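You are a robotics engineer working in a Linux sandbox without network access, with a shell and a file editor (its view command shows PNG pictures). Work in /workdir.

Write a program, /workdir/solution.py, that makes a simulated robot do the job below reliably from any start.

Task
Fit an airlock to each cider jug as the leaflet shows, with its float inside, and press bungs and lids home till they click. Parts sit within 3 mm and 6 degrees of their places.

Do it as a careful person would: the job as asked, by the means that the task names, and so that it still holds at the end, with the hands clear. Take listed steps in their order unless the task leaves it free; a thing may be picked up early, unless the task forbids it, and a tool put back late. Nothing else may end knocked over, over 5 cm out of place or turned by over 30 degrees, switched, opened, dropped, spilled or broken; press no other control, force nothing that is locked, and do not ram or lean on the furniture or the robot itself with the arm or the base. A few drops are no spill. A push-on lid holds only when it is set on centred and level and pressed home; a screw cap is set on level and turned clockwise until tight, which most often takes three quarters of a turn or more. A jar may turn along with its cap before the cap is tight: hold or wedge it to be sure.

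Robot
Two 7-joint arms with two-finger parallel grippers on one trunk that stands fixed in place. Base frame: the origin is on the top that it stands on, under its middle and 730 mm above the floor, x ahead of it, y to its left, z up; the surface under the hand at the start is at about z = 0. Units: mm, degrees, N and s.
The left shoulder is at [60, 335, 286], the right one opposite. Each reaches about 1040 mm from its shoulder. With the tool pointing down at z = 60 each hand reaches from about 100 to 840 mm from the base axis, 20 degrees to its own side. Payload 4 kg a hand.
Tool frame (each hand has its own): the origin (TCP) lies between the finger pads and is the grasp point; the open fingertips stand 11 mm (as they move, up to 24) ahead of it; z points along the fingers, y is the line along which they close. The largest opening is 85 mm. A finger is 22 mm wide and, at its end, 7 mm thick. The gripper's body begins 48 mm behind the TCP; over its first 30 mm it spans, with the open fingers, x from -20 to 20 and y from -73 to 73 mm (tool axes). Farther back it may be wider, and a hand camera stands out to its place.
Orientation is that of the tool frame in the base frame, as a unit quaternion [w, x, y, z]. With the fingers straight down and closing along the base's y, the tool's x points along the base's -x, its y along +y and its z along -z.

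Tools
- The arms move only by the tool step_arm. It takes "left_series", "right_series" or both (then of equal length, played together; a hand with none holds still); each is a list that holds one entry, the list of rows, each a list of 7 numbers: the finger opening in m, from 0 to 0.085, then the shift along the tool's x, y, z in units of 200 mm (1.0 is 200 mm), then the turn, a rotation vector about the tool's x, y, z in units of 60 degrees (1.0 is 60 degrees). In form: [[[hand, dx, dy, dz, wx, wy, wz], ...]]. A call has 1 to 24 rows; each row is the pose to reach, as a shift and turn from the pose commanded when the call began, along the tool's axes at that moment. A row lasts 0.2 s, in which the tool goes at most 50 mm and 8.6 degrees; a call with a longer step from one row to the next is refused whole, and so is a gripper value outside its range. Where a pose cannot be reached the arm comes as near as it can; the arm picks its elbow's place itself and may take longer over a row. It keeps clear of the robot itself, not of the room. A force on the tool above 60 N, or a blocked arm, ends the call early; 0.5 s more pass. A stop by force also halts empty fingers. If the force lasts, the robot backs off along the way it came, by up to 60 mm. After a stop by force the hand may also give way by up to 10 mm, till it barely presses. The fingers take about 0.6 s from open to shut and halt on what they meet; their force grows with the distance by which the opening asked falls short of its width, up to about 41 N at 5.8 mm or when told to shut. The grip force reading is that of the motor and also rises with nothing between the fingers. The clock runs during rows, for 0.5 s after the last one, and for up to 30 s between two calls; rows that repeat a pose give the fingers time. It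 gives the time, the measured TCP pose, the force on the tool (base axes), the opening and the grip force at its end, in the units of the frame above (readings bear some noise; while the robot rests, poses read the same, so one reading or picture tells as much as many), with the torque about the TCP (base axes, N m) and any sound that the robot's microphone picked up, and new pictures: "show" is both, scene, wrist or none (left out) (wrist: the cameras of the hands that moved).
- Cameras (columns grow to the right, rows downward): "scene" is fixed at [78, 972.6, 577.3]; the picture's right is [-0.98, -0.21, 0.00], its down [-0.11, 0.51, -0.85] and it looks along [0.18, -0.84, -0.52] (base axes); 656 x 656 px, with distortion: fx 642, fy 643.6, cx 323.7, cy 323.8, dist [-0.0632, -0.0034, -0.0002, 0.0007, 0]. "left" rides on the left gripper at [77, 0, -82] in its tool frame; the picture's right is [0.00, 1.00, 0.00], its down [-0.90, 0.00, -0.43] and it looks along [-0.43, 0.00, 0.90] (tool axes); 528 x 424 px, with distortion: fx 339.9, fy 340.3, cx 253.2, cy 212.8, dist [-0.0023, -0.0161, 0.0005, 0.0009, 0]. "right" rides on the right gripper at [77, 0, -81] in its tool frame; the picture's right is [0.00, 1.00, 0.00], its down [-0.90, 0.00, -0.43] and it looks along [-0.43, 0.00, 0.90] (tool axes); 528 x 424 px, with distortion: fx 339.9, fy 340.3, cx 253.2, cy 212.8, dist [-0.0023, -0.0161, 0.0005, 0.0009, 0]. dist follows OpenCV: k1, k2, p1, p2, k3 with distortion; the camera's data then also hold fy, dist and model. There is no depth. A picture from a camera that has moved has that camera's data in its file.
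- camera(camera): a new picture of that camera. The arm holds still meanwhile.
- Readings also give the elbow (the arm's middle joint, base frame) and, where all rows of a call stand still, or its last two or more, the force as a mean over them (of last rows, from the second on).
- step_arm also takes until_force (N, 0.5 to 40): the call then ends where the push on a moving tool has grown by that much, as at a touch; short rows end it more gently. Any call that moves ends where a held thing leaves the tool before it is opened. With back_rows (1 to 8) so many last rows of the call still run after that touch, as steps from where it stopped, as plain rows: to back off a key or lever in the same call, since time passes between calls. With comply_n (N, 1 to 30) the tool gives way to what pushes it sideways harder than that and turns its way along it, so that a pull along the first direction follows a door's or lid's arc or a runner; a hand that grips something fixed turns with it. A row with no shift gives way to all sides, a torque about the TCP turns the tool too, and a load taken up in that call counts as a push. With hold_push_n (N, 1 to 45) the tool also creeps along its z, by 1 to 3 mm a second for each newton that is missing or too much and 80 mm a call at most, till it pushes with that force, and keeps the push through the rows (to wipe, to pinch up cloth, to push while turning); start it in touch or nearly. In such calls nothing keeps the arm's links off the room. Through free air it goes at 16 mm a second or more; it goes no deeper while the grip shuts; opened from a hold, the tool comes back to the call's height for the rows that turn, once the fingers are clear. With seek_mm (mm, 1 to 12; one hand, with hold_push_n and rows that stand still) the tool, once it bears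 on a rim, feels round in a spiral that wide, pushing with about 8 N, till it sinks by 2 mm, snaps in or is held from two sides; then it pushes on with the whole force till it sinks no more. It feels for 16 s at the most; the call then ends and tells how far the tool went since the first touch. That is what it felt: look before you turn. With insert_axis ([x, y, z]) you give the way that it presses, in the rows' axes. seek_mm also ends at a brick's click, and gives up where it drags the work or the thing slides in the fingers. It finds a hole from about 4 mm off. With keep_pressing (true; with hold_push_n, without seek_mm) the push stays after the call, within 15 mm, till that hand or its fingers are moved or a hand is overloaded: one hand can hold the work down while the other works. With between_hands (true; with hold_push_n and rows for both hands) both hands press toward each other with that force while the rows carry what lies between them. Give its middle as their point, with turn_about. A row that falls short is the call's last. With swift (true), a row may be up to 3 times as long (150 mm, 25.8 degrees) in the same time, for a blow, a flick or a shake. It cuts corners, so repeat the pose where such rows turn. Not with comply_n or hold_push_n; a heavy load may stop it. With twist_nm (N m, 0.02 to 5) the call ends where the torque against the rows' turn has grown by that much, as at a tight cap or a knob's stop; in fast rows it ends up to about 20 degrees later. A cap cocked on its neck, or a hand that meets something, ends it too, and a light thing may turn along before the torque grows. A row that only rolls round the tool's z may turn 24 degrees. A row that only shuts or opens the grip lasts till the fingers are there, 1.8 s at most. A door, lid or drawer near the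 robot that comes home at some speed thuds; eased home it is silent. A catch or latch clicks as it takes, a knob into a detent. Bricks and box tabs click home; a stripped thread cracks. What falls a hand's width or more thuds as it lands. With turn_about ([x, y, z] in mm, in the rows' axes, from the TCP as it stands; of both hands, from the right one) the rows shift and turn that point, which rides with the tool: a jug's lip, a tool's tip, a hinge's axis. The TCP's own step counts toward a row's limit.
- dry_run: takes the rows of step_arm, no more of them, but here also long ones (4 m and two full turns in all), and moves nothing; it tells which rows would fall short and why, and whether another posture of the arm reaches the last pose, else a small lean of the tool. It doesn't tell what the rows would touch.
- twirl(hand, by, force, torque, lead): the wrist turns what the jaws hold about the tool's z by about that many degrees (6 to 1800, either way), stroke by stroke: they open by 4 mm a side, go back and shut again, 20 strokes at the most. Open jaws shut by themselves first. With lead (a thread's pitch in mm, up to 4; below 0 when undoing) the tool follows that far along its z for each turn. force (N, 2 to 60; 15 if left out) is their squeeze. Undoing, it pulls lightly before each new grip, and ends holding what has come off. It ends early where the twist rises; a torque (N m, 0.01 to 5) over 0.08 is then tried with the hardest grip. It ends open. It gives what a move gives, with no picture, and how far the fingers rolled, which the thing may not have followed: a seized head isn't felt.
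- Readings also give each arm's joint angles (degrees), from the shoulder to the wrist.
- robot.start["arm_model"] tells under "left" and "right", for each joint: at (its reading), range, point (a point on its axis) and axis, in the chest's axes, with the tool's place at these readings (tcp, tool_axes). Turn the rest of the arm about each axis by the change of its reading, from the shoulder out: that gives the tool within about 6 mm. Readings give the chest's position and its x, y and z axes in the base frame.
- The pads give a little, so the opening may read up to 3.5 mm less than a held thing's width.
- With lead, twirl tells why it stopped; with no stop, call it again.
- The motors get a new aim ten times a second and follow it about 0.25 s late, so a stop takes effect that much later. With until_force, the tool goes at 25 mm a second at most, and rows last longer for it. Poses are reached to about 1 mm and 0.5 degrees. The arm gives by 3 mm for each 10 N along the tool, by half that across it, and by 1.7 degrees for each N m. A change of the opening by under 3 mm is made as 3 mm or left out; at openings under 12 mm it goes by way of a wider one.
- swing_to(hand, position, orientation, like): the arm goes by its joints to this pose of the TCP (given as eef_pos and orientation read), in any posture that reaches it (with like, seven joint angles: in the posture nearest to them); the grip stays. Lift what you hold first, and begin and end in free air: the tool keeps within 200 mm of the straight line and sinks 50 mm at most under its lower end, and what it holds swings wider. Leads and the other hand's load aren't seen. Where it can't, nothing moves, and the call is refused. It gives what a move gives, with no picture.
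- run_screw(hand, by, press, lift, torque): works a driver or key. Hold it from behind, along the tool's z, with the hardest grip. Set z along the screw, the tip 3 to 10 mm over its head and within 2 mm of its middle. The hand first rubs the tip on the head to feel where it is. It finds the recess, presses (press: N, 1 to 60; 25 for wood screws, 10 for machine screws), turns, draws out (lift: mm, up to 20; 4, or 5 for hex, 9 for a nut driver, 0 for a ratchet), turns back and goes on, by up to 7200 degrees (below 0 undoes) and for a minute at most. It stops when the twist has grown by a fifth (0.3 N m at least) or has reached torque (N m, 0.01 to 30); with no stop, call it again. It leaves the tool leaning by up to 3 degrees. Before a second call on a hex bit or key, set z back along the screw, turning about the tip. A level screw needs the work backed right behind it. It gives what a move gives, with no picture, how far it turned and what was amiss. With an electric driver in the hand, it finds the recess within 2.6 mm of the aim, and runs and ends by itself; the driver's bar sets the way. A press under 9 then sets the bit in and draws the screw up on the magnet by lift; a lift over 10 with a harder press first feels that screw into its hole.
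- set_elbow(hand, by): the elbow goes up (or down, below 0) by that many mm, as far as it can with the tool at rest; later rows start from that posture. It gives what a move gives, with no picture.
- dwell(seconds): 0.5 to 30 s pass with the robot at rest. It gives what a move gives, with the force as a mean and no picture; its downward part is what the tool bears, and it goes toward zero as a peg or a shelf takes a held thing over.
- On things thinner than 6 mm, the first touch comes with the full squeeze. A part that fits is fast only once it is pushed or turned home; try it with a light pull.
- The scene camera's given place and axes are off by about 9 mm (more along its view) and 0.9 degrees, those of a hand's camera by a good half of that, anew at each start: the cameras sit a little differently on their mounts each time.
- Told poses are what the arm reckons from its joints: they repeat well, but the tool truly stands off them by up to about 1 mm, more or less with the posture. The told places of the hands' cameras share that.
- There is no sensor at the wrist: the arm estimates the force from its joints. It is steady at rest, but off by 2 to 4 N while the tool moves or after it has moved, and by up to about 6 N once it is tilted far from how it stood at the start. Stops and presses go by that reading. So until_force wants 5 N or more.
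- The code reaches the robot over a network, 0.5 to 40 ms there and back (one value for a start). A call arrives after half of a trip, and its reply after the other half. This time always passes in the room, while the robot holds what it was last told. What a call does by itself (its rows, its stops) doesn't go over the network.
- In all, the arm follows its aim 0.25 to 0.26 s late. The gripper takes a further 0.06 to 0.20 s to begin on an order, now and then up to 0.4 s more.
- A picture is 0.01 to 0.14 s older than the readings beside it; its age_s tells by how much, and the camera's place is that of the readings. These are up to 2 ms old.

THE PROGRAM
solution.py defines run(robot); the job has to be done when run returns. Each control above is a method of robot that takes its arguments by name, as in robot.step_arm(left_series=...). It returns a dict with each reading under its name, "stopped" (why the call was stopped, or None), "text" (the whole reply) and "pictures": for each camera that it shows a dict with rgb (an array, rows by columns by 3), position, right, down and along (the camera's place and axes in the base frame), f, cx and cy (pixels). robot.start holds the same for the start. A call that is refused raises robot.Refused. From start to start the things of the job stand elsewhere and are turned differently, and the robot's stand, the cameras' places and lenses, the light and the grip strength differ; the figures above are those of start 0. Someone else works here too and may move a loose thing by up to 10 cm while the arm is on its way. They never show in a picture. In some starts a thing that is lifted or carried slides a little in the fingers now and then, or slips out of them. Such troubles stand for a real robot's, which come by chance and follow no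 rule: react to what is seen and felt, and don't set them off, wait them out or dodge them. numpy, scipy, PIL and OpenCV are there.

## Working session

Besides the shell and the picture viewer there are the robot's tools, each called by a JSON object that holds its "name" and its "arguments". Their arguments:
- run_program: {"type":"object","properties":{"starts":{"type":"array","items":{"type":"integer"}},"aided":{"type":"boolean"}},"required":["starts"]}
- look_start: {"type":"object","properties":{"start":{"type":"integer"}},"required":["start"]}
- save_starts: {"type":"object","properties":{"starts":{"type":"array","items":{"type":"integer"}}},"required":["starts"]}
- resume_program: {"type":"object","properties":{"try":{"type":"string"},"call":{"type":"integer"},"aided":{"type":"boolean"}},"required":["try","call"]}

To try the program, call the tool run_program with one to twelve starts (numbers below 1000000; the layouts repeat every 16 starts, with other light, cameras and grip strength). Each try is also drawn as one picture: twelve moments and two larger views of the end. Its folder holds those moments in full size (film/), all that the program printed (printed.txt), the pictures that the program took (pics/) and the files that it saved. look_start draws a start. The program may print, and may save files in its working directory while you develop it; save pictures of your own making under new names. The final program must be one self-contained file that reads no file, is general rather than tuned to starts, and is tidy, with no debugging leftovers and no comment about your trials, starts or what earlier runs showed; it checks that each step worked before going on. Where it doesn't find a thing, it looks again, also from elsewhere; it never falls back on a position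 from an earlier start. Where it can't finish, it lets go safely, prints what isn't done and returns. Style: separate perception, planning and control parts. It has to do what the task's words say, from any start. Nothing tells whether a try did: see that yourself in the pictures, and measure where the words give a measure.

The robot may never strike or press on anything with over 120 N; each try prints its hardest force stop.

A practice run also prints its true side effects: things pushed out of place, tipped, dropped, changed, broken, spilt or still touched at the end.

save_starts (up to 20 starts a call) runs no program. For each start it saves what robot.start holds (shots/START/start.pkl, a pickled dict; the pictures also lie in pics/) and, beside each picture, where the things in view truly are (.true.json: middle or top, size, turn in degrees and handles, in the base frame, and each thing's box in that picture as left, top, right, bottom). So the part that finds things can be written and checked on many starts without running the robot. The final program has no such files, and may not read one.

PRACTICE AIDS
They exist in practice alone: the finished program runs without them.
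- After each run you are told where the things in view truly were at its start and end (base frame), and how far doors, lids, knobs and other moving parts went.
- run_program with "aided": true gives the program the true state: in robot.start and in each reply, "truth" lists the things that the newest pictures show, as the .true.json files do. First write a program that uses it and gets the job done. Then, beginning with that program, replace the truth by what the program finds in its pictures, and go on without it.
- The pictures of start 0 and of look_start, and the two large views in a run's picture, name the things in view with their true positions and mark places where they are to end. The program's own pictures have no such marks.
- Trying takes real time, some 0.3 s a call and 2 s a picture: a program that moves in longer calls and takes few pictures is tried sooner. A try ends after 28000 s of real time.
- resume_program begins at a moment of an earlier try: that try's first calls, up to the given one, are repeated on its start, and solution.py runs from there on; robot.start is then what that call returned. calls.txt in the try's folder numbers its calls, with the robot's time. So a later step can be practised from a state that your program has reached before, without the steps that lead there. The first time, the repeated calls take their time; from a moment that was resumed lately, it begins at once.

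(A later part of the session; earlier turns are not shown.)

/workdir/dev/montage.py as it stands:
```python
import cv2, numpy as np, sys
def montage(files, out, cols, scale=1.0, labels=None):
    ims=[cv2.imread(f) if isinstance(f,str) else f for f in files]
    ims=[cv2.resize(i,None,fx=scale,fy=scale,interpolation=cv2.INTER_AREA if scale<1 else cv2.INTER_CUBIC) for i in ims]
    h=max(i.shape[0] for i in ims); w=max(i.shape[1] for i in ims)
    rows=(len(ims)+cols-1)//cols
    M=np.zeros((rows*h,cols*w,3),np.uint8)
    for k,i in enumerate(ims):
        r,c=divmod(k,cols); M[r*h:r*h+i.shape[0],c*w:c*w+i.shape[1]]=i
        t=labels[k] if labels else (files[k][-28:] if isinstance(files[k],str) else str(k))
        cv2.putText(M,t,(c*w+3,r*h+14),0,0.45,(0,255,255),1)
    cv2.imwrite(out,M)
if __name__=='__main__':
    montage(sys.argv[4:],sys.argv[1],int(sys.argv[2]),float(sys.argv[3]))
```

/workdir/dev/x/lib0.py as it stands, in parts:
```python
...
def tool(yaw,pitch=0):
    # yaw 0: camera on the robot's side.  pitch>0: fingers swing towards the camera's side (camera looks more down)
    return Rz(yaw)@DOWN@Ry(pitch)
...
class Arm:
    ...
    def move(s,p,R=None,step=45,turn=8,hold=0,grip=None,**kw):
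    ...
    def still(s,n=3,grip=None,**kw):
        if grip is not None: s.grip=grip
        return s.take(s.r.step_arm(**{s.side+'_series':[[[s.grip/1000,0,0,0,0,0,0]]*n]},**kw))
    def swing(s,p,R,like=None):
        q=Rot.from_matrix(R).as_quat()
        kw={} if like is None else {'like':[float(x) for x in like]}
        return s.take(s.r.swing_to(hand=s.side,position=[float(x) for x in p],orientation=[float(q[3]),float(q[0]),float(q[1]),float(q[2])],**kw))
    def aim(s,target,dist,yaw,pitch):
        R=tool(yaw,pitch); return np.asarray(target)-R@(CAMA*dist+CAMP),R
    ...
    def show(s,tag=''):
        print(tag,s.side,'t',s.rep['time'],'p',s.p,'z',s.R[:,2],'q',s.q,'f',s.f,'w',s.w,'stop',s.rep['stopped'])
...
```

View /workdir/dev/m0.png

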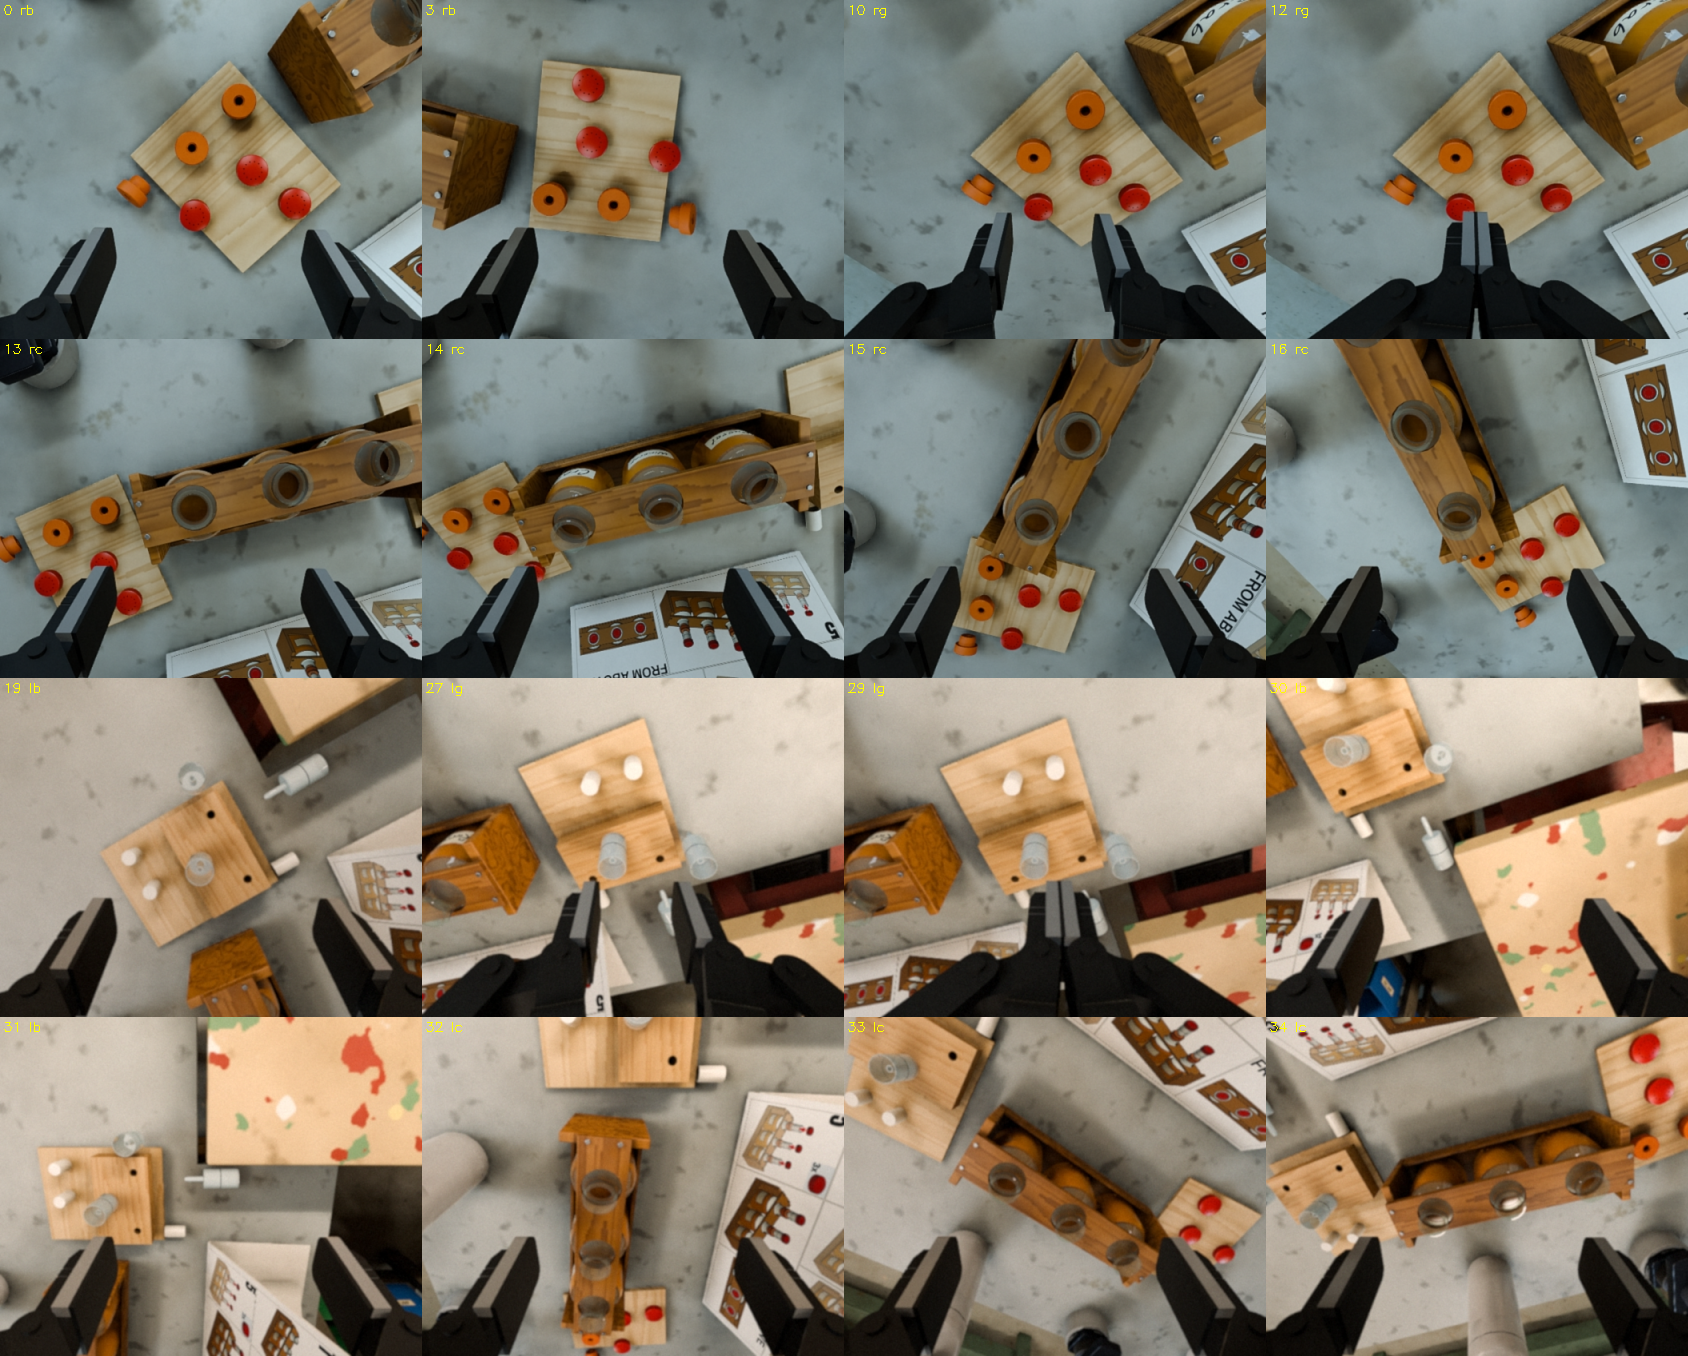

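```bash
cd /workdir; cat > dev/geo.py <<'E'
import numpy as np, cv2, pickle
from scipy.spatial.transform import Rotation as Rot
from scipy.optimize import least_squares
np.set_printoptions(precision=2,suppress=True,linewidth=200)
class Cam:
    def __init__(s,pic,corr=None):
        s.pic=pic; s.rgb=pic['rgb']; s.K=np.array([[pic['f'],0,pic['cx']],[0,pic.get('fy',pic['f']),pic['cy']],[0,0,1]]); s.d=np.array(pic['dist'],float)
        R=np.stack([pic['right'],pic['down'],pic['along']],1); U,_,V=np.linalg.svd(R); s.R0=U@V; s.p0=np.array(pic['position'],float)
        s.set(np.zeros(6) if corr is None else corr)
    def set(s,c):
        s.R=s.R0@Rot.from_rotvec(c[3:],degrees=True).as_matrix(); s.p=s.p0+s.R0@c[:3]
    def norm(s,uv):
        n=cv2.undistortPoints(np.asarray(uv,float).reshape(-1,1,2),s.K,s.d).reshape(-1,2); n=np.c_[n,np.ones(len(n))]; return n/np.linalg.norm(n,axis=1,keepdims=True)
    def rays(s,uv): return s.norm(uv)@s.R.T
    def proj(s,P):
        Q=(np.asarray(P,float).reshape(-1,3)-s.p)@s.R
        return cv2.projectPoints(Q,np.zeros(3),np.zeros(3),s.K,s.d)[0].reshape(-1,2)
    def onz(s,uv,z):
        r=s.rays(uv); return s.p+r*((z-s.p[2])/r[:,2])[:,None]
def tri(cams,uvs):
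    A=np.zeros((3,3));b=np.zeros(3)
    for c,uv in zip(cams,uvs):
        r=c.rays(uv)[0]; M=np.eye(3)-np.outer(r,r); A+=M; b+=M@c.p
    return np.linalg.solve(A,b)
def calib(cams,verbose=True):
    sift=cv2.SIFT_create(contrastThreshold=0.015,enable_precise_upscale=True); F=[]
    for c in cams:
        g=cv2.cvtColor(c.rgb,cv2.COLOR_RGB2GRAY)
        k,d=sift.detectAndCompute(g,None); F.append((np.array([x.pt for x in k]),d))
    I=[];J=[];A=[];B=[]
    bf=cv2.BFMatcher()
    for i in range(len(cams)):
        for j in range(i):
            if np.linalg.norm(cams[i].p0-cams[j].p0)<30: continue
            m=[a for a,b in bf.knnMatch(F[i][1],F[j][1],k=2) if a.distance<0.75*b.distance]
            if len(m)<8: continue
            ua=F[i][0][[x.queryIdx for x in m]]; ub=F[j][0][[x.trainIdx for x in m]]
            ok=np.linalg.norm(ua-ub,axis=1)>3
            A.append(cams[i].norm(ua)[ok]); B.append(cams[j].norm(ub)[ok]); I+= [i]*ok.sum(); J+=[j]*ok.sum()
    A=np.vstack(A);B=np.vstack(B);I=np.array(I);J=np.array(J)
    R0=np.array([c.R0 for c in cams]); P0=np.array([c.p0 for c in cams])
    def geo(x):
        D=Rot.from_rotvec(x[3:],degrees=True).as_matrix(); R=R0@D; P=P0+R0@x[:3]
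        return np.einsum('nij,nj->ni',R[I],A),np.einsum('nij,nj->ni',R[J],B),P[I],P[J]
    def res(x):
        a,b,p,q=geo(x); t=q-p; na=np.cross(t,b); nb=np.cross(t,a)
        return 340*np.sum(a*na,1)/np.sqrt(np.sum(na*na,1)+np.sum(nb*nb,1))
    x=np.zeros(6)
    for sc in (5,2,0.7,0.4):
        r=least_squares(lambda x:np.r_[res(x),x[:3]/5*sc,x[3:]/.5*sc],x,loss='cauchy',f_scale=sc); x=r.x
    e=res(x); ok=np.abs(e)<1
    if verbose: print('n',len(e),'inl',ok.sum(),'rms',e[ok].std(),'x',x,'sd',np.sqrt(np.diag(np.linalg.inv(r.jac.T@r.jac)))*e[ok].std())
    a,b,p,q=geo(x); n=np.cross(a,b); s=np.sum(np.cross(q-p,b)*n,1)/np.sum(n*n,1); X=p+a*s[:,None]
    ok&=(np.linalg.norm(n,axis=1)>0.2)&(s>50)
    for c in cams: c.set(x)
    return x,X[ok]
E
cat > dev/t1.py <<'E'
import sys; sys.path.insert(0,'dev')
from geo import *
L=pickle.load(open('runs/004_start3/log.pkl','rb'))
out={}
for side in ('right','left'):
    cams=[Cam(l['pic']) for l in L if l['side']==side and l['tag'][1]!='g']
    calib(cams[:8]); calib(cams[0:8:2]); calib(cams[8:])
    x,X=calib(cams); out[side]=x
    z=X[:,2]; print(np.histogram(z,np.arange(-6,50,1.5))[0]); 
    t=X[(np.abs(z)<4)]; print('table',np.median(t[:,2]))
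    if side=='left':
        t=X[(X[:,0]>490)&(X[:,1]>600)&(z>20)]; print('bench',len(t),np.percentile(t[:,2],[10,50,90]))
    for l in [l for l in L if l['side']==side][:3]:
        c=Cam(l['pic']); print(l['R'].T@(c.p0-l['p']), (l['R'].T@c.R0).ravel()*100)
pickle.dump(out,open('dev/cal3.pkl','wb'))
cams=[Cam(l['pic'],out['right']) for l in L[:8]]
for tr in ([247,14,36],[254,-62,36]):
    uv=[]
    for c in cams:
        u=c.proj(tr)[0]; g=c.rgb[...,0].astype(float); x0,y0=int(u[0])-10,int(u[1])-10
        w=g[y0:y0+21,x0:x0+21]; w=np.clip((np.median(w)*0.6-w),0,None); yy,xx=np.mgrid[:21,:21]
        uv.append([x0+(w*xx).sum()/w.sum(),y0+(w*yy).sum()/w.sum()])
    X=tri(cams,uv); print(tr,X,np.array([c.proj(X)[0]-u for c,u in zip(cams,uv)]).ravel())
E
time python3 dev/t1.py
```

```text
n 2380 inl 1369 rms 0.43471722308978783 x [ -2.32  -2.88 -36.6    0.6   -0.12  -0.17] sd [ 0.27  0.38 10.29  0.05  0.04  0.09]
n 583 inl 377 rms 0.4036363057630638 x [-2.77 -1.92  0.17  0.71  0.03 -0.63] sd [0.22 0.48 4.9  0.08 0.03 0.09]
n 976 inl 638 rms 0.30815675512859275 x [-2.79 -2.52 -3.85  0.64 -0.05 -0.39] sd [0.25 0.19 0.55 0.03 0.05 0.11]
n 5630 inl 3002 rms 0.3976517154000281 x [-3.32 -2.78 -5.66  0.56  0.08 -0.79] sd [0.08 0.11 0.16 0.02 0.01 0.01]
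[ 15  47 248 326 114  61  48 134 225 286 114  54  28  12  13   5   2   5   5   2   2   2   3   0   7  16  33   3   2   0   4   3   2   0   5   3   2]
table -0.9494032820273333
[ 77.52  -0.78 -81.49] [  0.16 -90.3  -42.96 100.     0.11   0.15  -0.09 -42.96  90.3 ]
[ 77.17  -0.77 -81.3 ] [ -0.04 -90.24 -43.09 100.    -0.04  -0.02  -0.   -43.09  90.24]
[ 76.45  -0.81 -81.75] [ -0.02 -90.27 -43.03 100.    -0.01  -0.02   0.01 -43.03  90.27]
n 2228 inl 1352 rms 0.42787021869713004 x [ -5.85   2.08 -34.5   -0.27   0.     0.38] sd [ 0.36  0.34 14.    0.04  0.04  0.1 ]
n 488 inl 315 rms 0.3484910605555038 x [ -3.72   0.56 106.73  -0.32  -0.08   0.15] sd [ 0.29  0.34 14.45  0.06  0.05  0.15]
n 1037 inl 494 rms 0.36552231121296813 x [-5.15  0.69  0.82 -0.28  0.01 -0.26] sd [0.35 0.37 0.38 0.05 0.04 0.03]
n 6227 inl 3115 rms 0.4136066352343477 x [-5.52  1.4   0.6  -0.28  0.01 -0.15] sd [0.12 0.16 0.16 0.02 0.02 0.01]
[ 10  25  49 166 305 131  70  32  45  35  50  35  21  24  24  20  16  15  21   8  10   3   6   3   7   7  12  11   6  16  10  30  47 151 256 106  45]
table 0.6747734679890982
bench 69 [ 99.21 111.9  113.38]
[ 77.52   0.45 -82.01] [ -0.15 -90.29 -42.99 100.    -0.2    0.07  -0.15 -42.99  90.29]
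[ 77.37   0.18 -82.05] [ -0.05 -90.32 -42.93 100.    -0.01  -0.09   0.07 -42.93  90.32]
[ 77.41   0.21 -81.82] [ -0.06 -90.24 -43.08 100.     0.    -0.14   0.13 -43.08  90.24]
[247, 14, 36] [245.06  14.58  33.1 ] [ 0.24 -0.08 -0.61 -0.09 -0.06  0.05 -0.13 -0.28  0.92 -0.1  -0.19  0.04 -0.1   0.    0.78  0.09]
[254, -62, 36] [252.67 -60.93  32.72] [ 0.14 -0.14 -0.54  0.04 -0.11  0.13 -0.06 -0.12  0.67  0.03  0.01 -0.1  -0.15  0.01  0.87  0.08]
real	0m4.398s
user	0m7.101s
sys	0m0.348s
```

```bash
cd /workdir; cat > dev/t2.py <<'E'
import sys; sys.path.insert(0,'dev')
from geo import *
L=pickle.load(open('runs/004_start3/log.pkl','rb'))
st=pickle.load(open('shots/3/start.pkl','rb'))
def fk(side,q):
    m=st['arm_model'][side]; R=np.eye(3); t=np.zeros(3)
    for a,p,ax,x in zip(m['at'],m['point'],m['axis'],q):
        D=Rot.from_rotvec(np.array(ax)/np.linalg.norm(ax)*(x-a),degrees=True).as_matrix(); p=np.array(p)
        t=t+R@(p-D@p); R=R@D
    C=np.array(st['chest axes']).T
    return C@(R@m['tcp']+t)+st['chest position'], C@R@np.array(m['tool_axes']).T
for l in L:
    c=Cam(l['pic']); p,R=fk(l['side'],l['q'])
    print(l['side'],l['R'].T@(c.p0-l['p']), Rot.from_matrix(l['R'].T@c.R0@np.array([[0,1,0],[-.903,0,-.43],[-.43,0,.903]])).as_rotvec(degrees=True),'fk',p-l['p'],Rot.from_matrix(R@l['R'].T).as_rotvec(degrees=True),l['pic']['age_s'])
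E
python3 dev/t2.py
```

```text
right [ 77.52  -0.78 -81.49] [-0.05  0.02 -0.09] fk [0.64 0.04 0.33] [ 0.11 -0.09  0.04] 0.101
right [ 77.17  -0.77 -81.3 ] [-0.   -0.06  0.02] fk [-0.12 -0.14 -0.29] [-0.06  0.08 -0.09] 0.112
right [ 76.45  -0.81 -81.75] [ 0.01 -0.02  0.01] fk [-0.04 -0.04  0.04] [ 0.01  0.06 -0.03] 0.097
right [ 75.88  -0.16 -81.99] [-0.04 -0.04  0.04] fk [ 0.23 -0.24  0.18] [-0.06 -0.01 -0.02] 0.084
right [ 75.7   -0.11 -81.4 ] [ 0.    0.05 -0.08] fk [-0.53  0.04  0.16] [ 0.06 -0.09  0.09] 0.112
right [ 76.47  -0.71 -81.31] [0.01 0.04 0.  ] fk [ 0.76 -0.7  -0.44] [-0.04  0.03 -0.04] 0.1
right [ 77.02  -0.97 -81.95] [-0.03  0.09  0.05] fk [ 0.44 -0.2   0.61] [ 0.11 -0.06 -0.04] 0.088
right [ 77.71  -0.81 -81.53] [-0.04 -0.07 -0.02] fk [-0.02 -0.15 -0.2 ] [-0.04 -0.05  0.06] 0.099
right [ 77.61  -0.82 -81.63] [-0.   -0.05 -0.11] fk [0.38 0.48 0.34] [ 0.06 -0.07  0.08] 0.087
right [ 77.69  -0.88 -81.53] [-0.01 -0.05 -0.11] fk [0.28 0.48 0.34] [ 0.06 -0.07  0.08] 0.109
right [ 77.69  -0.67 -81.63] [ 0.   -0.05  0.03] fk [0.28 0.48 0.44] [ 0.06 -0.08 -0.07] 0.097
right [ 77.69  -0.67 -81.63] [ 0.   -0.05  0.03] fk [0.28 0.48 0.44] [ 0.06 -0.08 -0.07] 0.085
right [ 77.69  -0.67 -81.63] [ 0.   -0.05  0.03] fk [-0.12 -0.3  -0.5 ] [-0.08  0.03 -0.04] 0.106
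right [ 77.82  -0.83 -81.01] [-0.09 -0.06 -0.01] fk [ 0.29 -0.82 -0.08] [-0.01 -0.05 -0.1 ] 0.108
right [ 77.63  -0.16 -81.52] [ 0.01 -0.05  0.1 ] fk [ 0.19 -0.2  -0.08] [-0.05 -0.03 -0.15] 0.103
right [ 77.44  -0.96 -81.39] [-0.02 -0.05 -0.03] fk [ 0.28 -0.29  0.26] [-0.05 -0.05 -0.01] 0.081
right [ 76.44  -1.06 -81.64] [-0.02 -0.   -0.05] fk [ 0.3  -0.28  0.38] [-0.03 -0.03  0.06] 0.092
left [ 77.52   0.45 -82.01] [-0.09  0.    0.09] fk [ 0.3  -0.5  -0.16] [ 0.02  0.06 -0.2 ] 0.109
left [ 77.37   0.18 -82.05] [0.04 0.04 0.03] fk [ 0.35 -0.19 -0.14] [ 0.08  0.07 -0.11] 0.097
left [ 77.41   0.21 -81.82] [ 0.07 -0.06  0.03] fk [-0.17 -0.01  0.05] [-0.01  0.08  0.06] 0.084
left [ 77.3    0.   -82.03] [ 0.06 -0.02  0.07] fk [ 0.34 -0.1  -0.08] [ 0.08 -0.03 -0.09] 0.105
left [ 76.39  -0.16 -82.2 ] [0.01 0.08 0.01] fk [ 0.43  0.07 -0.17] [ 0.05 -0.08 -0.01] 0.084
left [ 77.01  -0.07 -81.91] [-0.07  0.   -0.03] fk [ 0.08 -0.41 -0.06] [-0.07 -0.05  0.05] 0.095
left [ 77.28   0.24 -81.98] [-0.01 -0.09  0.06] fk [ 0.6  -0.06  0.19] [-0.04 -0.09 -0.05] 0.106
left [ 76.95  -0.11 -82.01] [ 0.04 -0.11  0.05] fk [ 0.71 -0.47 -0.46] [-0.09 -0.04 -0.01] 0.083
left [ 76.9    0.33 -82.07] [0.05 0.03 0.  ] fk [ 0.65 -0.26 -0.06] [-0.06 -0.   -0.02] 0.095
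left [ 76.87   0.24 -82.07] [0.05 0.03 0.  ] fk [ 0.65 -0.36 -0.06] [-0.06 -0.   -0.02] 0.106
left [ 76.9    0.33 -82.07] [0.05 0.03 0.  ] fk [ 0.65 -0.26 -0.06] [-0.06 -0.   -0.02] 0.094
left [ 76.87   0.24 -82.07] [0.05 0.03 0.  ] fk [ 0.65 -0.36 -0.06] [-0.06 -0.   -0.02] 0.082
left [ 76.87   0.24 -82.07] [0.05 0.03 0.  ] fk [ 0.65 -0.36 -0.06] [-0.06 -0.   -0.02] 0.103
left [ 77.07   0.14 -82.02] [ 0.02 -0.13  0.03] fk [ 0.79 -0.3  -0.47] [-0.06 -0.01 -0.06] 0.095
left [ 77.18  -0.1  -82.15] [-0.02 -0.    0.03] fk [ 0.59 -0.6  -0.61] [-0.05  0.02 -0.07] 0.082
left [ 77.22   0.16 -81.89] [-0.02  0.01 -0.09] fk [ 0.68 -0.12 -0.19] [ 0.09 -0.03  0.08] 0.103
left [ 77.13  -0.39 -81.92] [-0.06 -0.1  -0.04] fk [ 0.37 -0.4   0.02] [-0.05  0.04 -0.05] 0.091
left [ 76.83  -0.22 -82.05] [ 0.08 -0.07  0.01] fk [0.45 0.03 0.1 ] [ 0.1  -0.03 -0.08] 0.112
left [ 76.99   0.11 -81.8 ] [-0.02 -0.07  0.  ] fk [ 0.47 -0.5  -0.09] [-0.07  0.02 -0.04] 0.112
```

```bash
cd /workdir; cat > dev/t3.py <<'E'
import sys; sys.path.insert(0,'dev')
from geo import *
L=pickle.load(open('runs/004_start3/log.pkl','rb'))
M=np.array([[0,1,0],[-.903,0,-.43],[-.43,0,.903]]).T
for side in ('right','left'):
  for mode in (0,1):
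    ll=[l for l in L if l['side']==side and l['tag'][1]!='g']
    cams=[Cam(l['pic']) for l in ll]
    if mode:
        for c,l in zip(cams,ll):
            off=c.p0-(l['p']+c.R0@M.T@np.array([76.8,0,-81.8])); 
            print(l['p'],off)
            c.p0=c.p0-off
    x,X=calib(cams); z=X[:,2]; print('table',np.median(z[np.abs(z)<4]))
E
python3 dev/t3.py
```

```text
n 5630 inl 3002 rms 0.3976517154000281 x [-3.32 -2.78 -5.66  0.56  0.08 -0.79] sd [0.08 0.11 0.16 0.02 0.01 0.01]
table -0.9494032820273333
[299.  -79.1 240.9] [-1.01  0.08 -0.09]
[292.  -82.5 240. ] [-0.86  0.26 -0.3 ]
[283.9 -80.9 240. ] [-0.91  0.1  -0.17]
[277.5 -72.  240.6] [-1.02 -0.03 -0.11]
[372.9 -56.1 224.3] [-1.06 -0.17 -0.38]
[329.8   2.2 224.4] [-0.8   0.07 -0.52]
[276.2  11.7 224.1] [-1.04  0.16 -0.01]
[226.3 -16.  224.8] [-1.07 -0.05 -0.26]
[307.1 143.2 305.1] [-1.28 -0.27 -0.36]
[239.6 218.3 309. ] [-0.8  -0.03 -0.22]
[283.2 166.9 315.3] [-1.03  0.27 -0.25]
[315.  175.4 309. ] [-1.01  0.15 -0.17]
n 5630 inl 2985 rms 0.39867780554383236 x [-3.31 -2.95 -5.58  0.56  0.08 -0.78] sd [0.09 0.12 0.17 0.02 0.01 0.01]
table -0.9149843117328373
n 6227 inl 3115 rms 0.4136066352343477 x [-5.52  1.4   0.6  -0.28  0.01 -0.15] sd [0.12 0.16 0.16 0.02 0.02 0.01]
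table 0.6747734679890982
[368.6 537.1 305.1] [-0.4   0.64  0.43]
[360.9 532.  304.4] [-0.01  0.52  0.39]
[356.3 533.  305.6] [0.29 0.36 0.25]
[351.8 538.6 305.1] [0.31 0.23 0.39]
[466.9 558.5 281.2] [-0.31  0.12  0.31]
[414.  634.7 282.5] [0.17 0.15 0.08]
[341.  647.3 282.5] [0.11 0.39 0.25]
[258.1 576.8 283.4] [-0.09 -0.22  0.34]
[430.4 652.9 338.2] [-0.04  0.09  0.38]
[500.2 610.2 371.1] [-0.11  0.3   0.4 ]
[329.4 403.7 333.9] [0.3  0.42 0.07]
[385.8 323.4 361.2] [0.01 0.32 0.24]
[390.8 250.5 360.6] [0.04 0.36 0.33]
[287.3 244.6 325.8] [-0.01 -0.15  0.11]
n 6227 inl 3190 rms 0.41188180392328505 x [-5.3   0.8   1.19 -0.3   0.01 -0.15] sd [0.13 0.16 0.16 0.02 0.02 0.01]
table -0.41871339897318194
```

```bash
cd /workdir; cat >> dev/geo.py <<'E'
def Rz(d): return Rot.from_euler('z',d,degrees=True).as_matrix()
def ortho(c,origin,ex,ey,w,h,res):
    xs=(np.arange(int(w/res))+.5)*res-w/2; ys=(np.arange(int(h/res))+.5)*res-h/2
    P=np.asarray(origin,float)+xs[None,:,None]*np.asarray(ex)+ys[:,None,None]*np.asarray(ey)
    Q=(P-c.p)@c.R; x=Q[...,0]/Q[...,2]; y=Q[...,1]/Q[...,2]; r2=x*x+y*y; k1,k2,p1,p2,k3=c.d
    g=1+k1*r2+k2*r2*r2; u=x*g+2*p1*x*y+p2*(r2+2*x*x); v=y*g+p1*(r2+2*y*y)+2*p2*x*y
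    u[r2>1.3]=-10
    return cv2.remap(c.rgb,(u*c.K[0,0]+c.K[0,2]).astype('f4'),(v*c.K[1,1]+c.K[1,2]).astype('f4'),cv2.INTER_CUBIC)[...,::-1].copy()
def grid(im,w,h,res,step=10,col=(0,255,255)):
    for x in np.arange(-np.floor(w/2/step)*step,w/2,step):
        u=int((x+w/2)/res); cv2.line(im,(u,0),(u,8 if x%50 else 16),col,1); cv2.line(im,(u,im.shape[0]//2-3),(u,im.shape[0]//2+3),col,1)
    for y in np.arange(-np.floor(h/2/step)*step,h/2,step):
        v=int((y+h/2)/res); cv2.line(im,(0,v),(8 if y%50 else 16,v),col,1); cv2.line(im,(im.shape[1]//2-3,v),(im.shape[1]//2+3,v),col,1)
    return im
E
cat > dev/t4.py <<'E'
import sys; sys.path.insert(0,'dev')
from geo import *
from montage import montage
L=pickle.load(open('runs/004_start3/log.pkl','rb')); cal=pickle.load(open('dev/cal3.pkl','rb'))
C=[Cam(l['pic'],cal[l['side']]) for l in L]
x,X=calib([Cam(l['pic']) for l in L if l['side']=='right'],False)
R=Rz(-95); c0=np.array([289,239,0.])
Q=(X-c0)@R; m=(np.abs(Q[:,0])<160)&(np.abs(Q[:,1])<30); print(np.sort(Q[m,2]).round())
ims=[]
for i,z in((13,130),(15,130),(34,130)):
    ims.append(grid(ortho(C[i],c0+[0,0,z],R[:,0],-R[:,1],380,130,.25),380,130,.25))
montage(ims,'dev/m0.png',1,1)
E
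python3 dev/t4.py
```

```text
[115. 115. 118. 118. 120. 120. 120. 121. 121. 121. 121. 121. 121. 121. 122. 122. 122. 122. 122. 122. 122. 122. 122. 122. 122. 122. 122. 122. 123. 123. 123. 123. 123. 123. 123. 123. 123. 123. 123.
 123. 123. 123. 123. 123. 123. 123. 123. 123. 123. 123. 123. 123. 123. 123. 123. 123. 123. 123. 123. 123. 123. 123. 123. 123. 123. 123. 123. 123. 123. 123. 123. 123. 123. 123. 123. 123. 123. 123.
 123. 123. 123. 123. 123. 123. 123. 123. 123. 123. 123. 123. 123. 123. 123. 123. 123. 123. 123. 123. 123. 123. 123. 123. 123. 123. 123. 123. 123. 123. 123. 123. 123. 123. 123. 123. 123. 123. 123.
 123. 123. 123. 123. 123. 123. 123. 123. 123. 123. 123. 123. 123. 123. 123. 123. 123. 123. 123. 123. 123. 123. 123. 123. 123. 123. 123. 123. 123. 123. 123. 123. 123. 123. 123. 123. 124. 124. 124.
 124. 124. 124. 124. 124. 124. 124. 124. 124. 124. 124. 124. 124. 124. 124. 124. 124. 124. 124. 124. 124. 124. 124. 124. 124. 124. 124. 124. 124. 124. 124. 124. 124. 124. 124. 124. 124. 124. 124.
 124. 124. 124. 124. 124. 124. 124. 124. 124. 124. 124. 124. 124. 124. 124. 124. 124. 124. 124. 124. 124. 124. 124. 124. 124. 124. 124. 124. 124. 124. 124. 124. 124. 124. 124. 124. 124. 124. 124.
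 124. 124. 124. 124. 124. 124. 124. 124. 124. 124. 124. 124. 124. 124. 124. 124. 124. 124. 124. 124. 124. 124. 124. 124. 124. 124. 124. 124. 124. 124. 124. 124. 124. 124. 124. 124. 124. 124. 124.
 124. 124. 124. 124. 124. 124. 124. 124. 124. 124. 124. 124. 124. 124. 124. 124. 124. 124. 124. 124. 124. 124. 124. 124. 124. 124. 124. 124. 124. 124. 124. 124. 124. 124. 124. 124. 124. 124. 124.
 124. 124. 124. 124. 124. 124. 124. 124. 124. 124. 124. 124. 124. 124. 124. 124. 124. 124. 124. 124. 125. 125. 125. 125. 125. 125. 125. 125. 125. 125. 125. 125. 125. 125. 125. 125. 125. 125. 125.
 125. 125. 125. 125. 125. 125. 125. 125. 125. 125. 125. 125. 125. 125. 125. 125. 125. 125. 125. 125. 125. 125. 125. 125. 125. 125. 126. 126. 126. 126. 126. 126. 126. 126. 126. 126. 126. 126. 126.
 126. 126. 127. 127. 128. 128. 128. 129. 130. 131. 133. 134. 140.]
```

View /workdir/dev/m0.png

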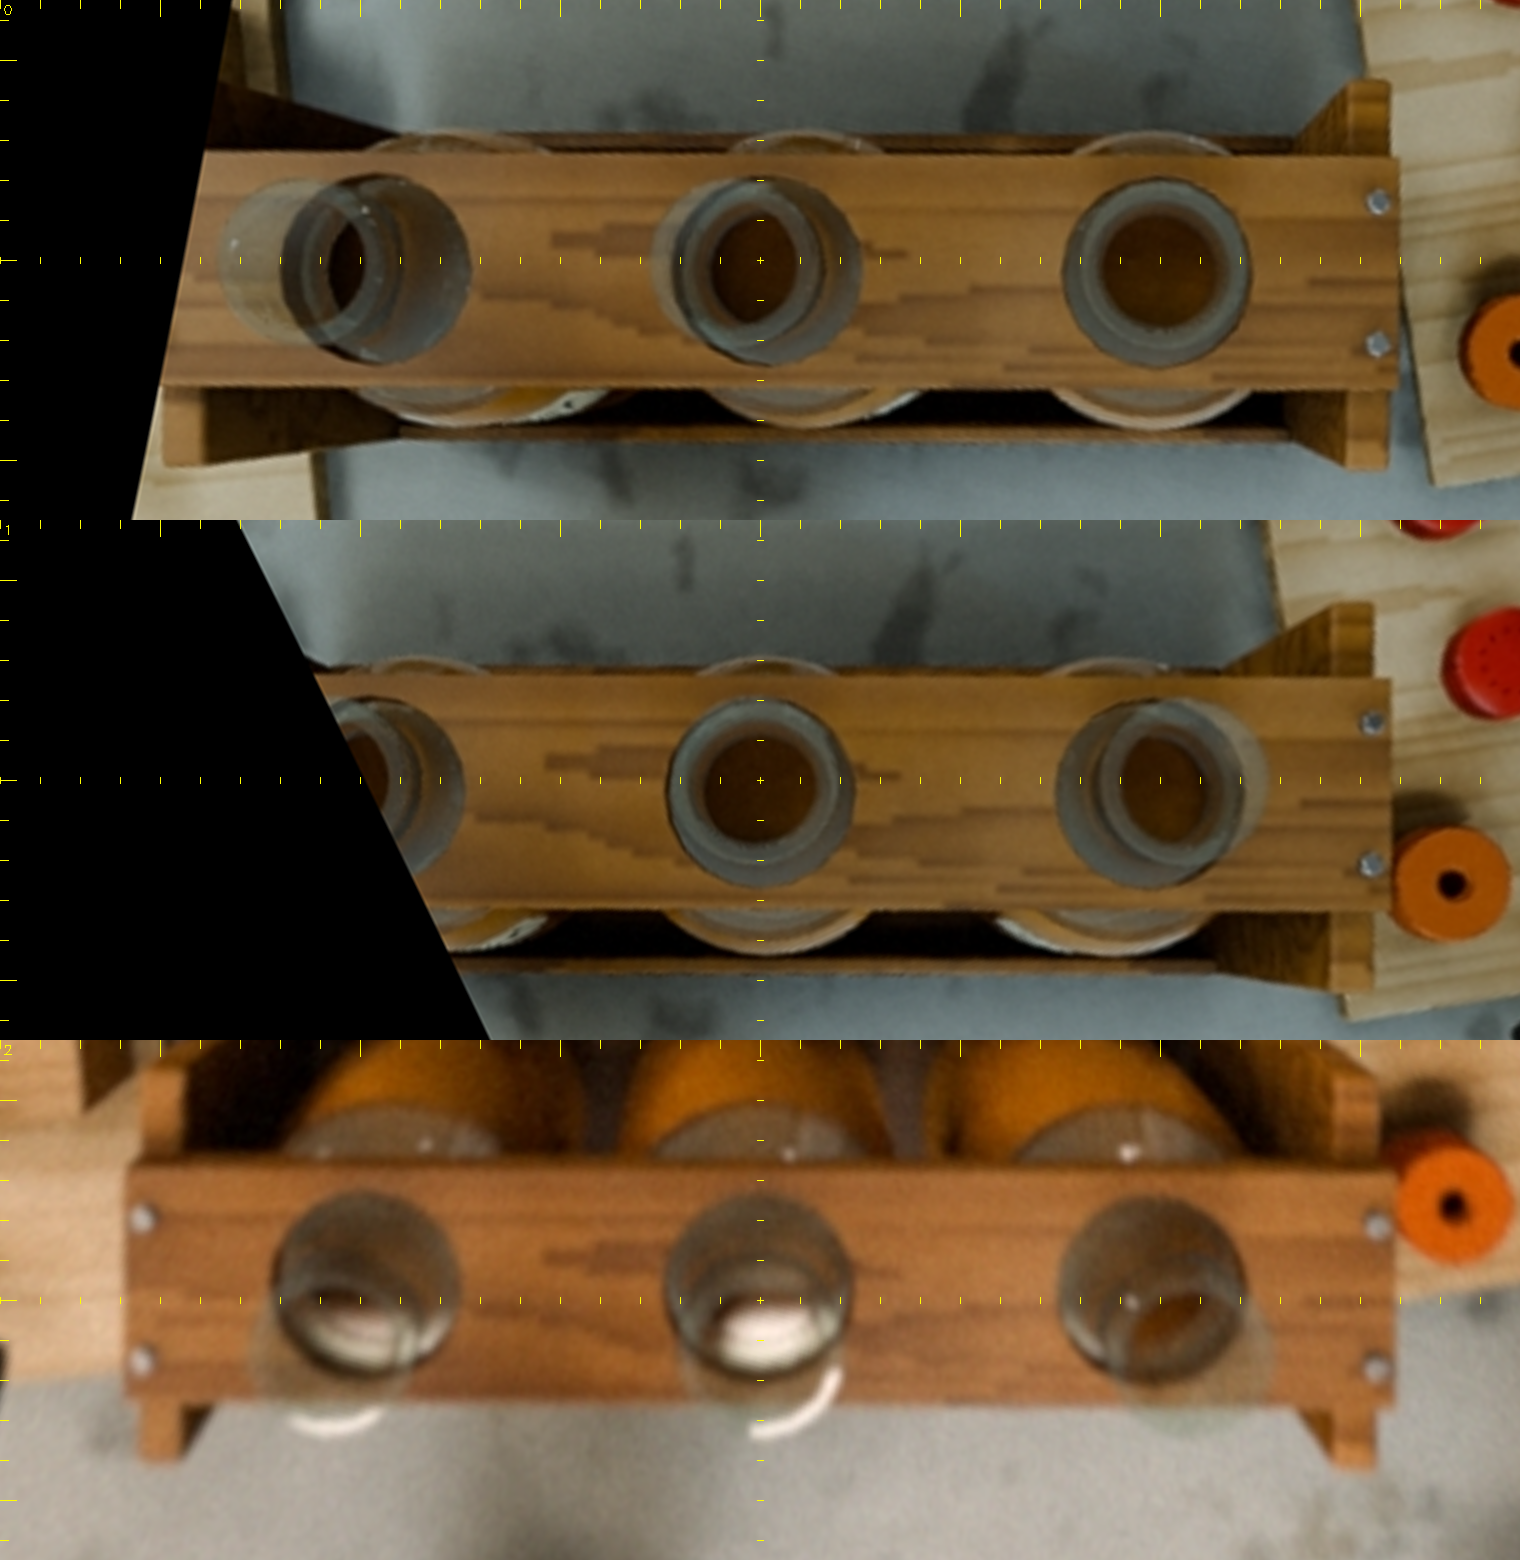

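```bash
cd /workdir; cat > dev/t5.py <<'E'
import sys; sys.path.insert(0,'dev')
from geo import *
from montage import montage
import json
cal=pickle.load(open('dev/cal3.pkl','rb'))
L=pickle.load(open('runs/004_start3/log.pkl','rb'))
C=[Cam(l['pic'],cal[l['side']]) for l in L]
def load(n,side):
    p=json.load(open(f'runs/003_start3/pics/{n}_{side}.json')); p['rgb']=cv2.imread(f'runs/003_start3/pics/{n}_{side}.png')[...,::-1].copy(); return Cam(p,cal[side])
def face(c,centre,axis,w,h,res):
    # plane through the axis, facing the camera
    axis=np.array(axis,float); axis/=np.linalg.norm(axis); d=c.p-centre; ex=np.cross(axis,d); ex/=np.linalg.norm(ex)
    print('elev',np.degrees(np.arcsin(d@axis/np.linalg.norm(d))))
    return grid(ortho(c,centre,ex,-axis,w,h,res),w,h,res,step=5)
def ax(yaw,tilt): return Rz(yaw)@Rot.from_euler('x',tilt,degrees=True).as_matrix()@[0,0,1]
ims=[face(load('017','right'),np.array([248.,-149,16]),[.1,-.89,.45],60,60,.125),
 face(load('015','right'),np.array([248.,-149,16]),[.1,-.89,.45],60,60,.125),
 face(load('031','left'),np.array([445.,458,10]),[1,0,0],60,60,.125),
 face(load('031','left'),np.array([509.,558,16]),[1,0,0],60,110,.125),
 face(C[31],np.array([509.,558,16]),[1,0,0],60,110,.125),
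 face(C[22],np.array([509.,558,16]),[1,0,0],60,110,.125)]
M=np.vstack([np.hstack(ims[:3]),np.hstack(ims[3:])]); cv2.imwrite('dev/m0.png',M)
E
python3 dev/t5.py
```

```text
elev -5.426565918484299
elev 22.20897387512472
elev -9.184346595309595
elev -25.64532103078489
elev -1.7834428176461674
elev -8.968210503147809
```

View /workdir/dev/m0.png

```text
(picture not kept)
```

```bash
cd /workdir
cat > dev/x/e3.py <<'E'
LOG=[]
def rec(A,rep,tag):
    extra={k:v for k,v in rep.items() if k not in ('text','truth','pictures','time','stopped') and not k.startswith(('left_','right_','chest'))}
    print(tag,'t',rep['time'],'p',A.p,'f',A.f,'w',A.w,'ff',rep[A.side+'_finger_force'],'stop',rep['stopped'],extra)
    if rep['pictures']:
        LOG.append(dict(tag=tag,side=A.side,p=A.p.copy(),R=A.R.copy(),q=A.q.copy(),w=A.w,pic=rep['pictures'][A.side],truth=rep.get('truth')))
        near=[(t['name'],t['centre'],t['tilt']) for t in rep['truth'] if np.linalg.norm(np.array(t['centre'][:2])-A.p[:2])<35]
        print('     ',near)
def mv(A,tag,p,R=None,**kw):
    rep=A.move(p,R,**kw); rec(A,rep,tag); return rep
def st(A,tag,n=4,**kw):
    rep=A.still(n,**kw); rec(A,rep,tag); return rep
def run(robot):
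    L=Arm(robot,'left'); R=Arm(robot,'right')
    W=dict(show='wrist',hold=1)
    J=np.array([289,239,0.])+Rz(-95)@[100,0,0]
    T=tool(-5)
    R.grip=60
    mv(R,'over',[254,-62,250],T)
    mv(R,'over',[254,-62,90],T,**W)
    mv(R,'down',[254,-62,36+10],T,step=10,**W)
    st(R,'grip',grip=0,show='wrist')
    mv(R,'up',[254,-62,230],T)
    mv(R,'jug',J+[0,0,230],T,**W)
    mv(R,'jug',J+[0,0,195],T,**W)
    mv(R,'touch',J+[0,0,165],T,step=3,until_force=6,show='wrist')
    for f in (10,20,30,40,45):
        st(R,f'push{f}',n=5,hold_push_n=f)
    st(R,'after',show='wrist')
    st(R,'open',grip=60,show='wrist')
    mv(R,'up',J+[0,0,260],T,**W)
    mv(R,'away',[300,-200,300],T)
    # body
    T=tool(-5)
    L.grip=55
    mv(L,'over',[340,525,300],T)
    mv(L,'over',[340,525,150],T,**W)
    mv(L,'down',[340,525,95],T,step=10,**W)
    st(L,'grip',grip=0,show='wrist')
    mv(L,'up',[340,525,300],T,step=20)
    L.swing(J+[0,0,300],tool(-5),like=[41,0,0,110,0,70,140]); L.show()
    mv(L,'jug',J+[0,0,275],T,**W)
    mv(L,'jug',J+[0,0,252],T,**W)
    mv(L,'touch',J+[0,0,210],T,step=3,until_force=6,show='wrist')
    for f in (10,20,30,40):
        st(L,f'push{f}',n=5,hold_push_n=f)
    st(L,'after',show='wrist')
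    st(L,'open',grip=55,show='wrist')
    mv(L,'up',J+[0,0,290],T,**W)
    p,Rm=L.aim(J+[0,0,220],150,-5,25); mv(L,'look',p,Rm,**W)
    pickle.dump(LOG,open('log.pkl','wb'))
E
cat dev/x/lib0.py dev/x/e3.py > solution.py
```

```text
(no output)
```

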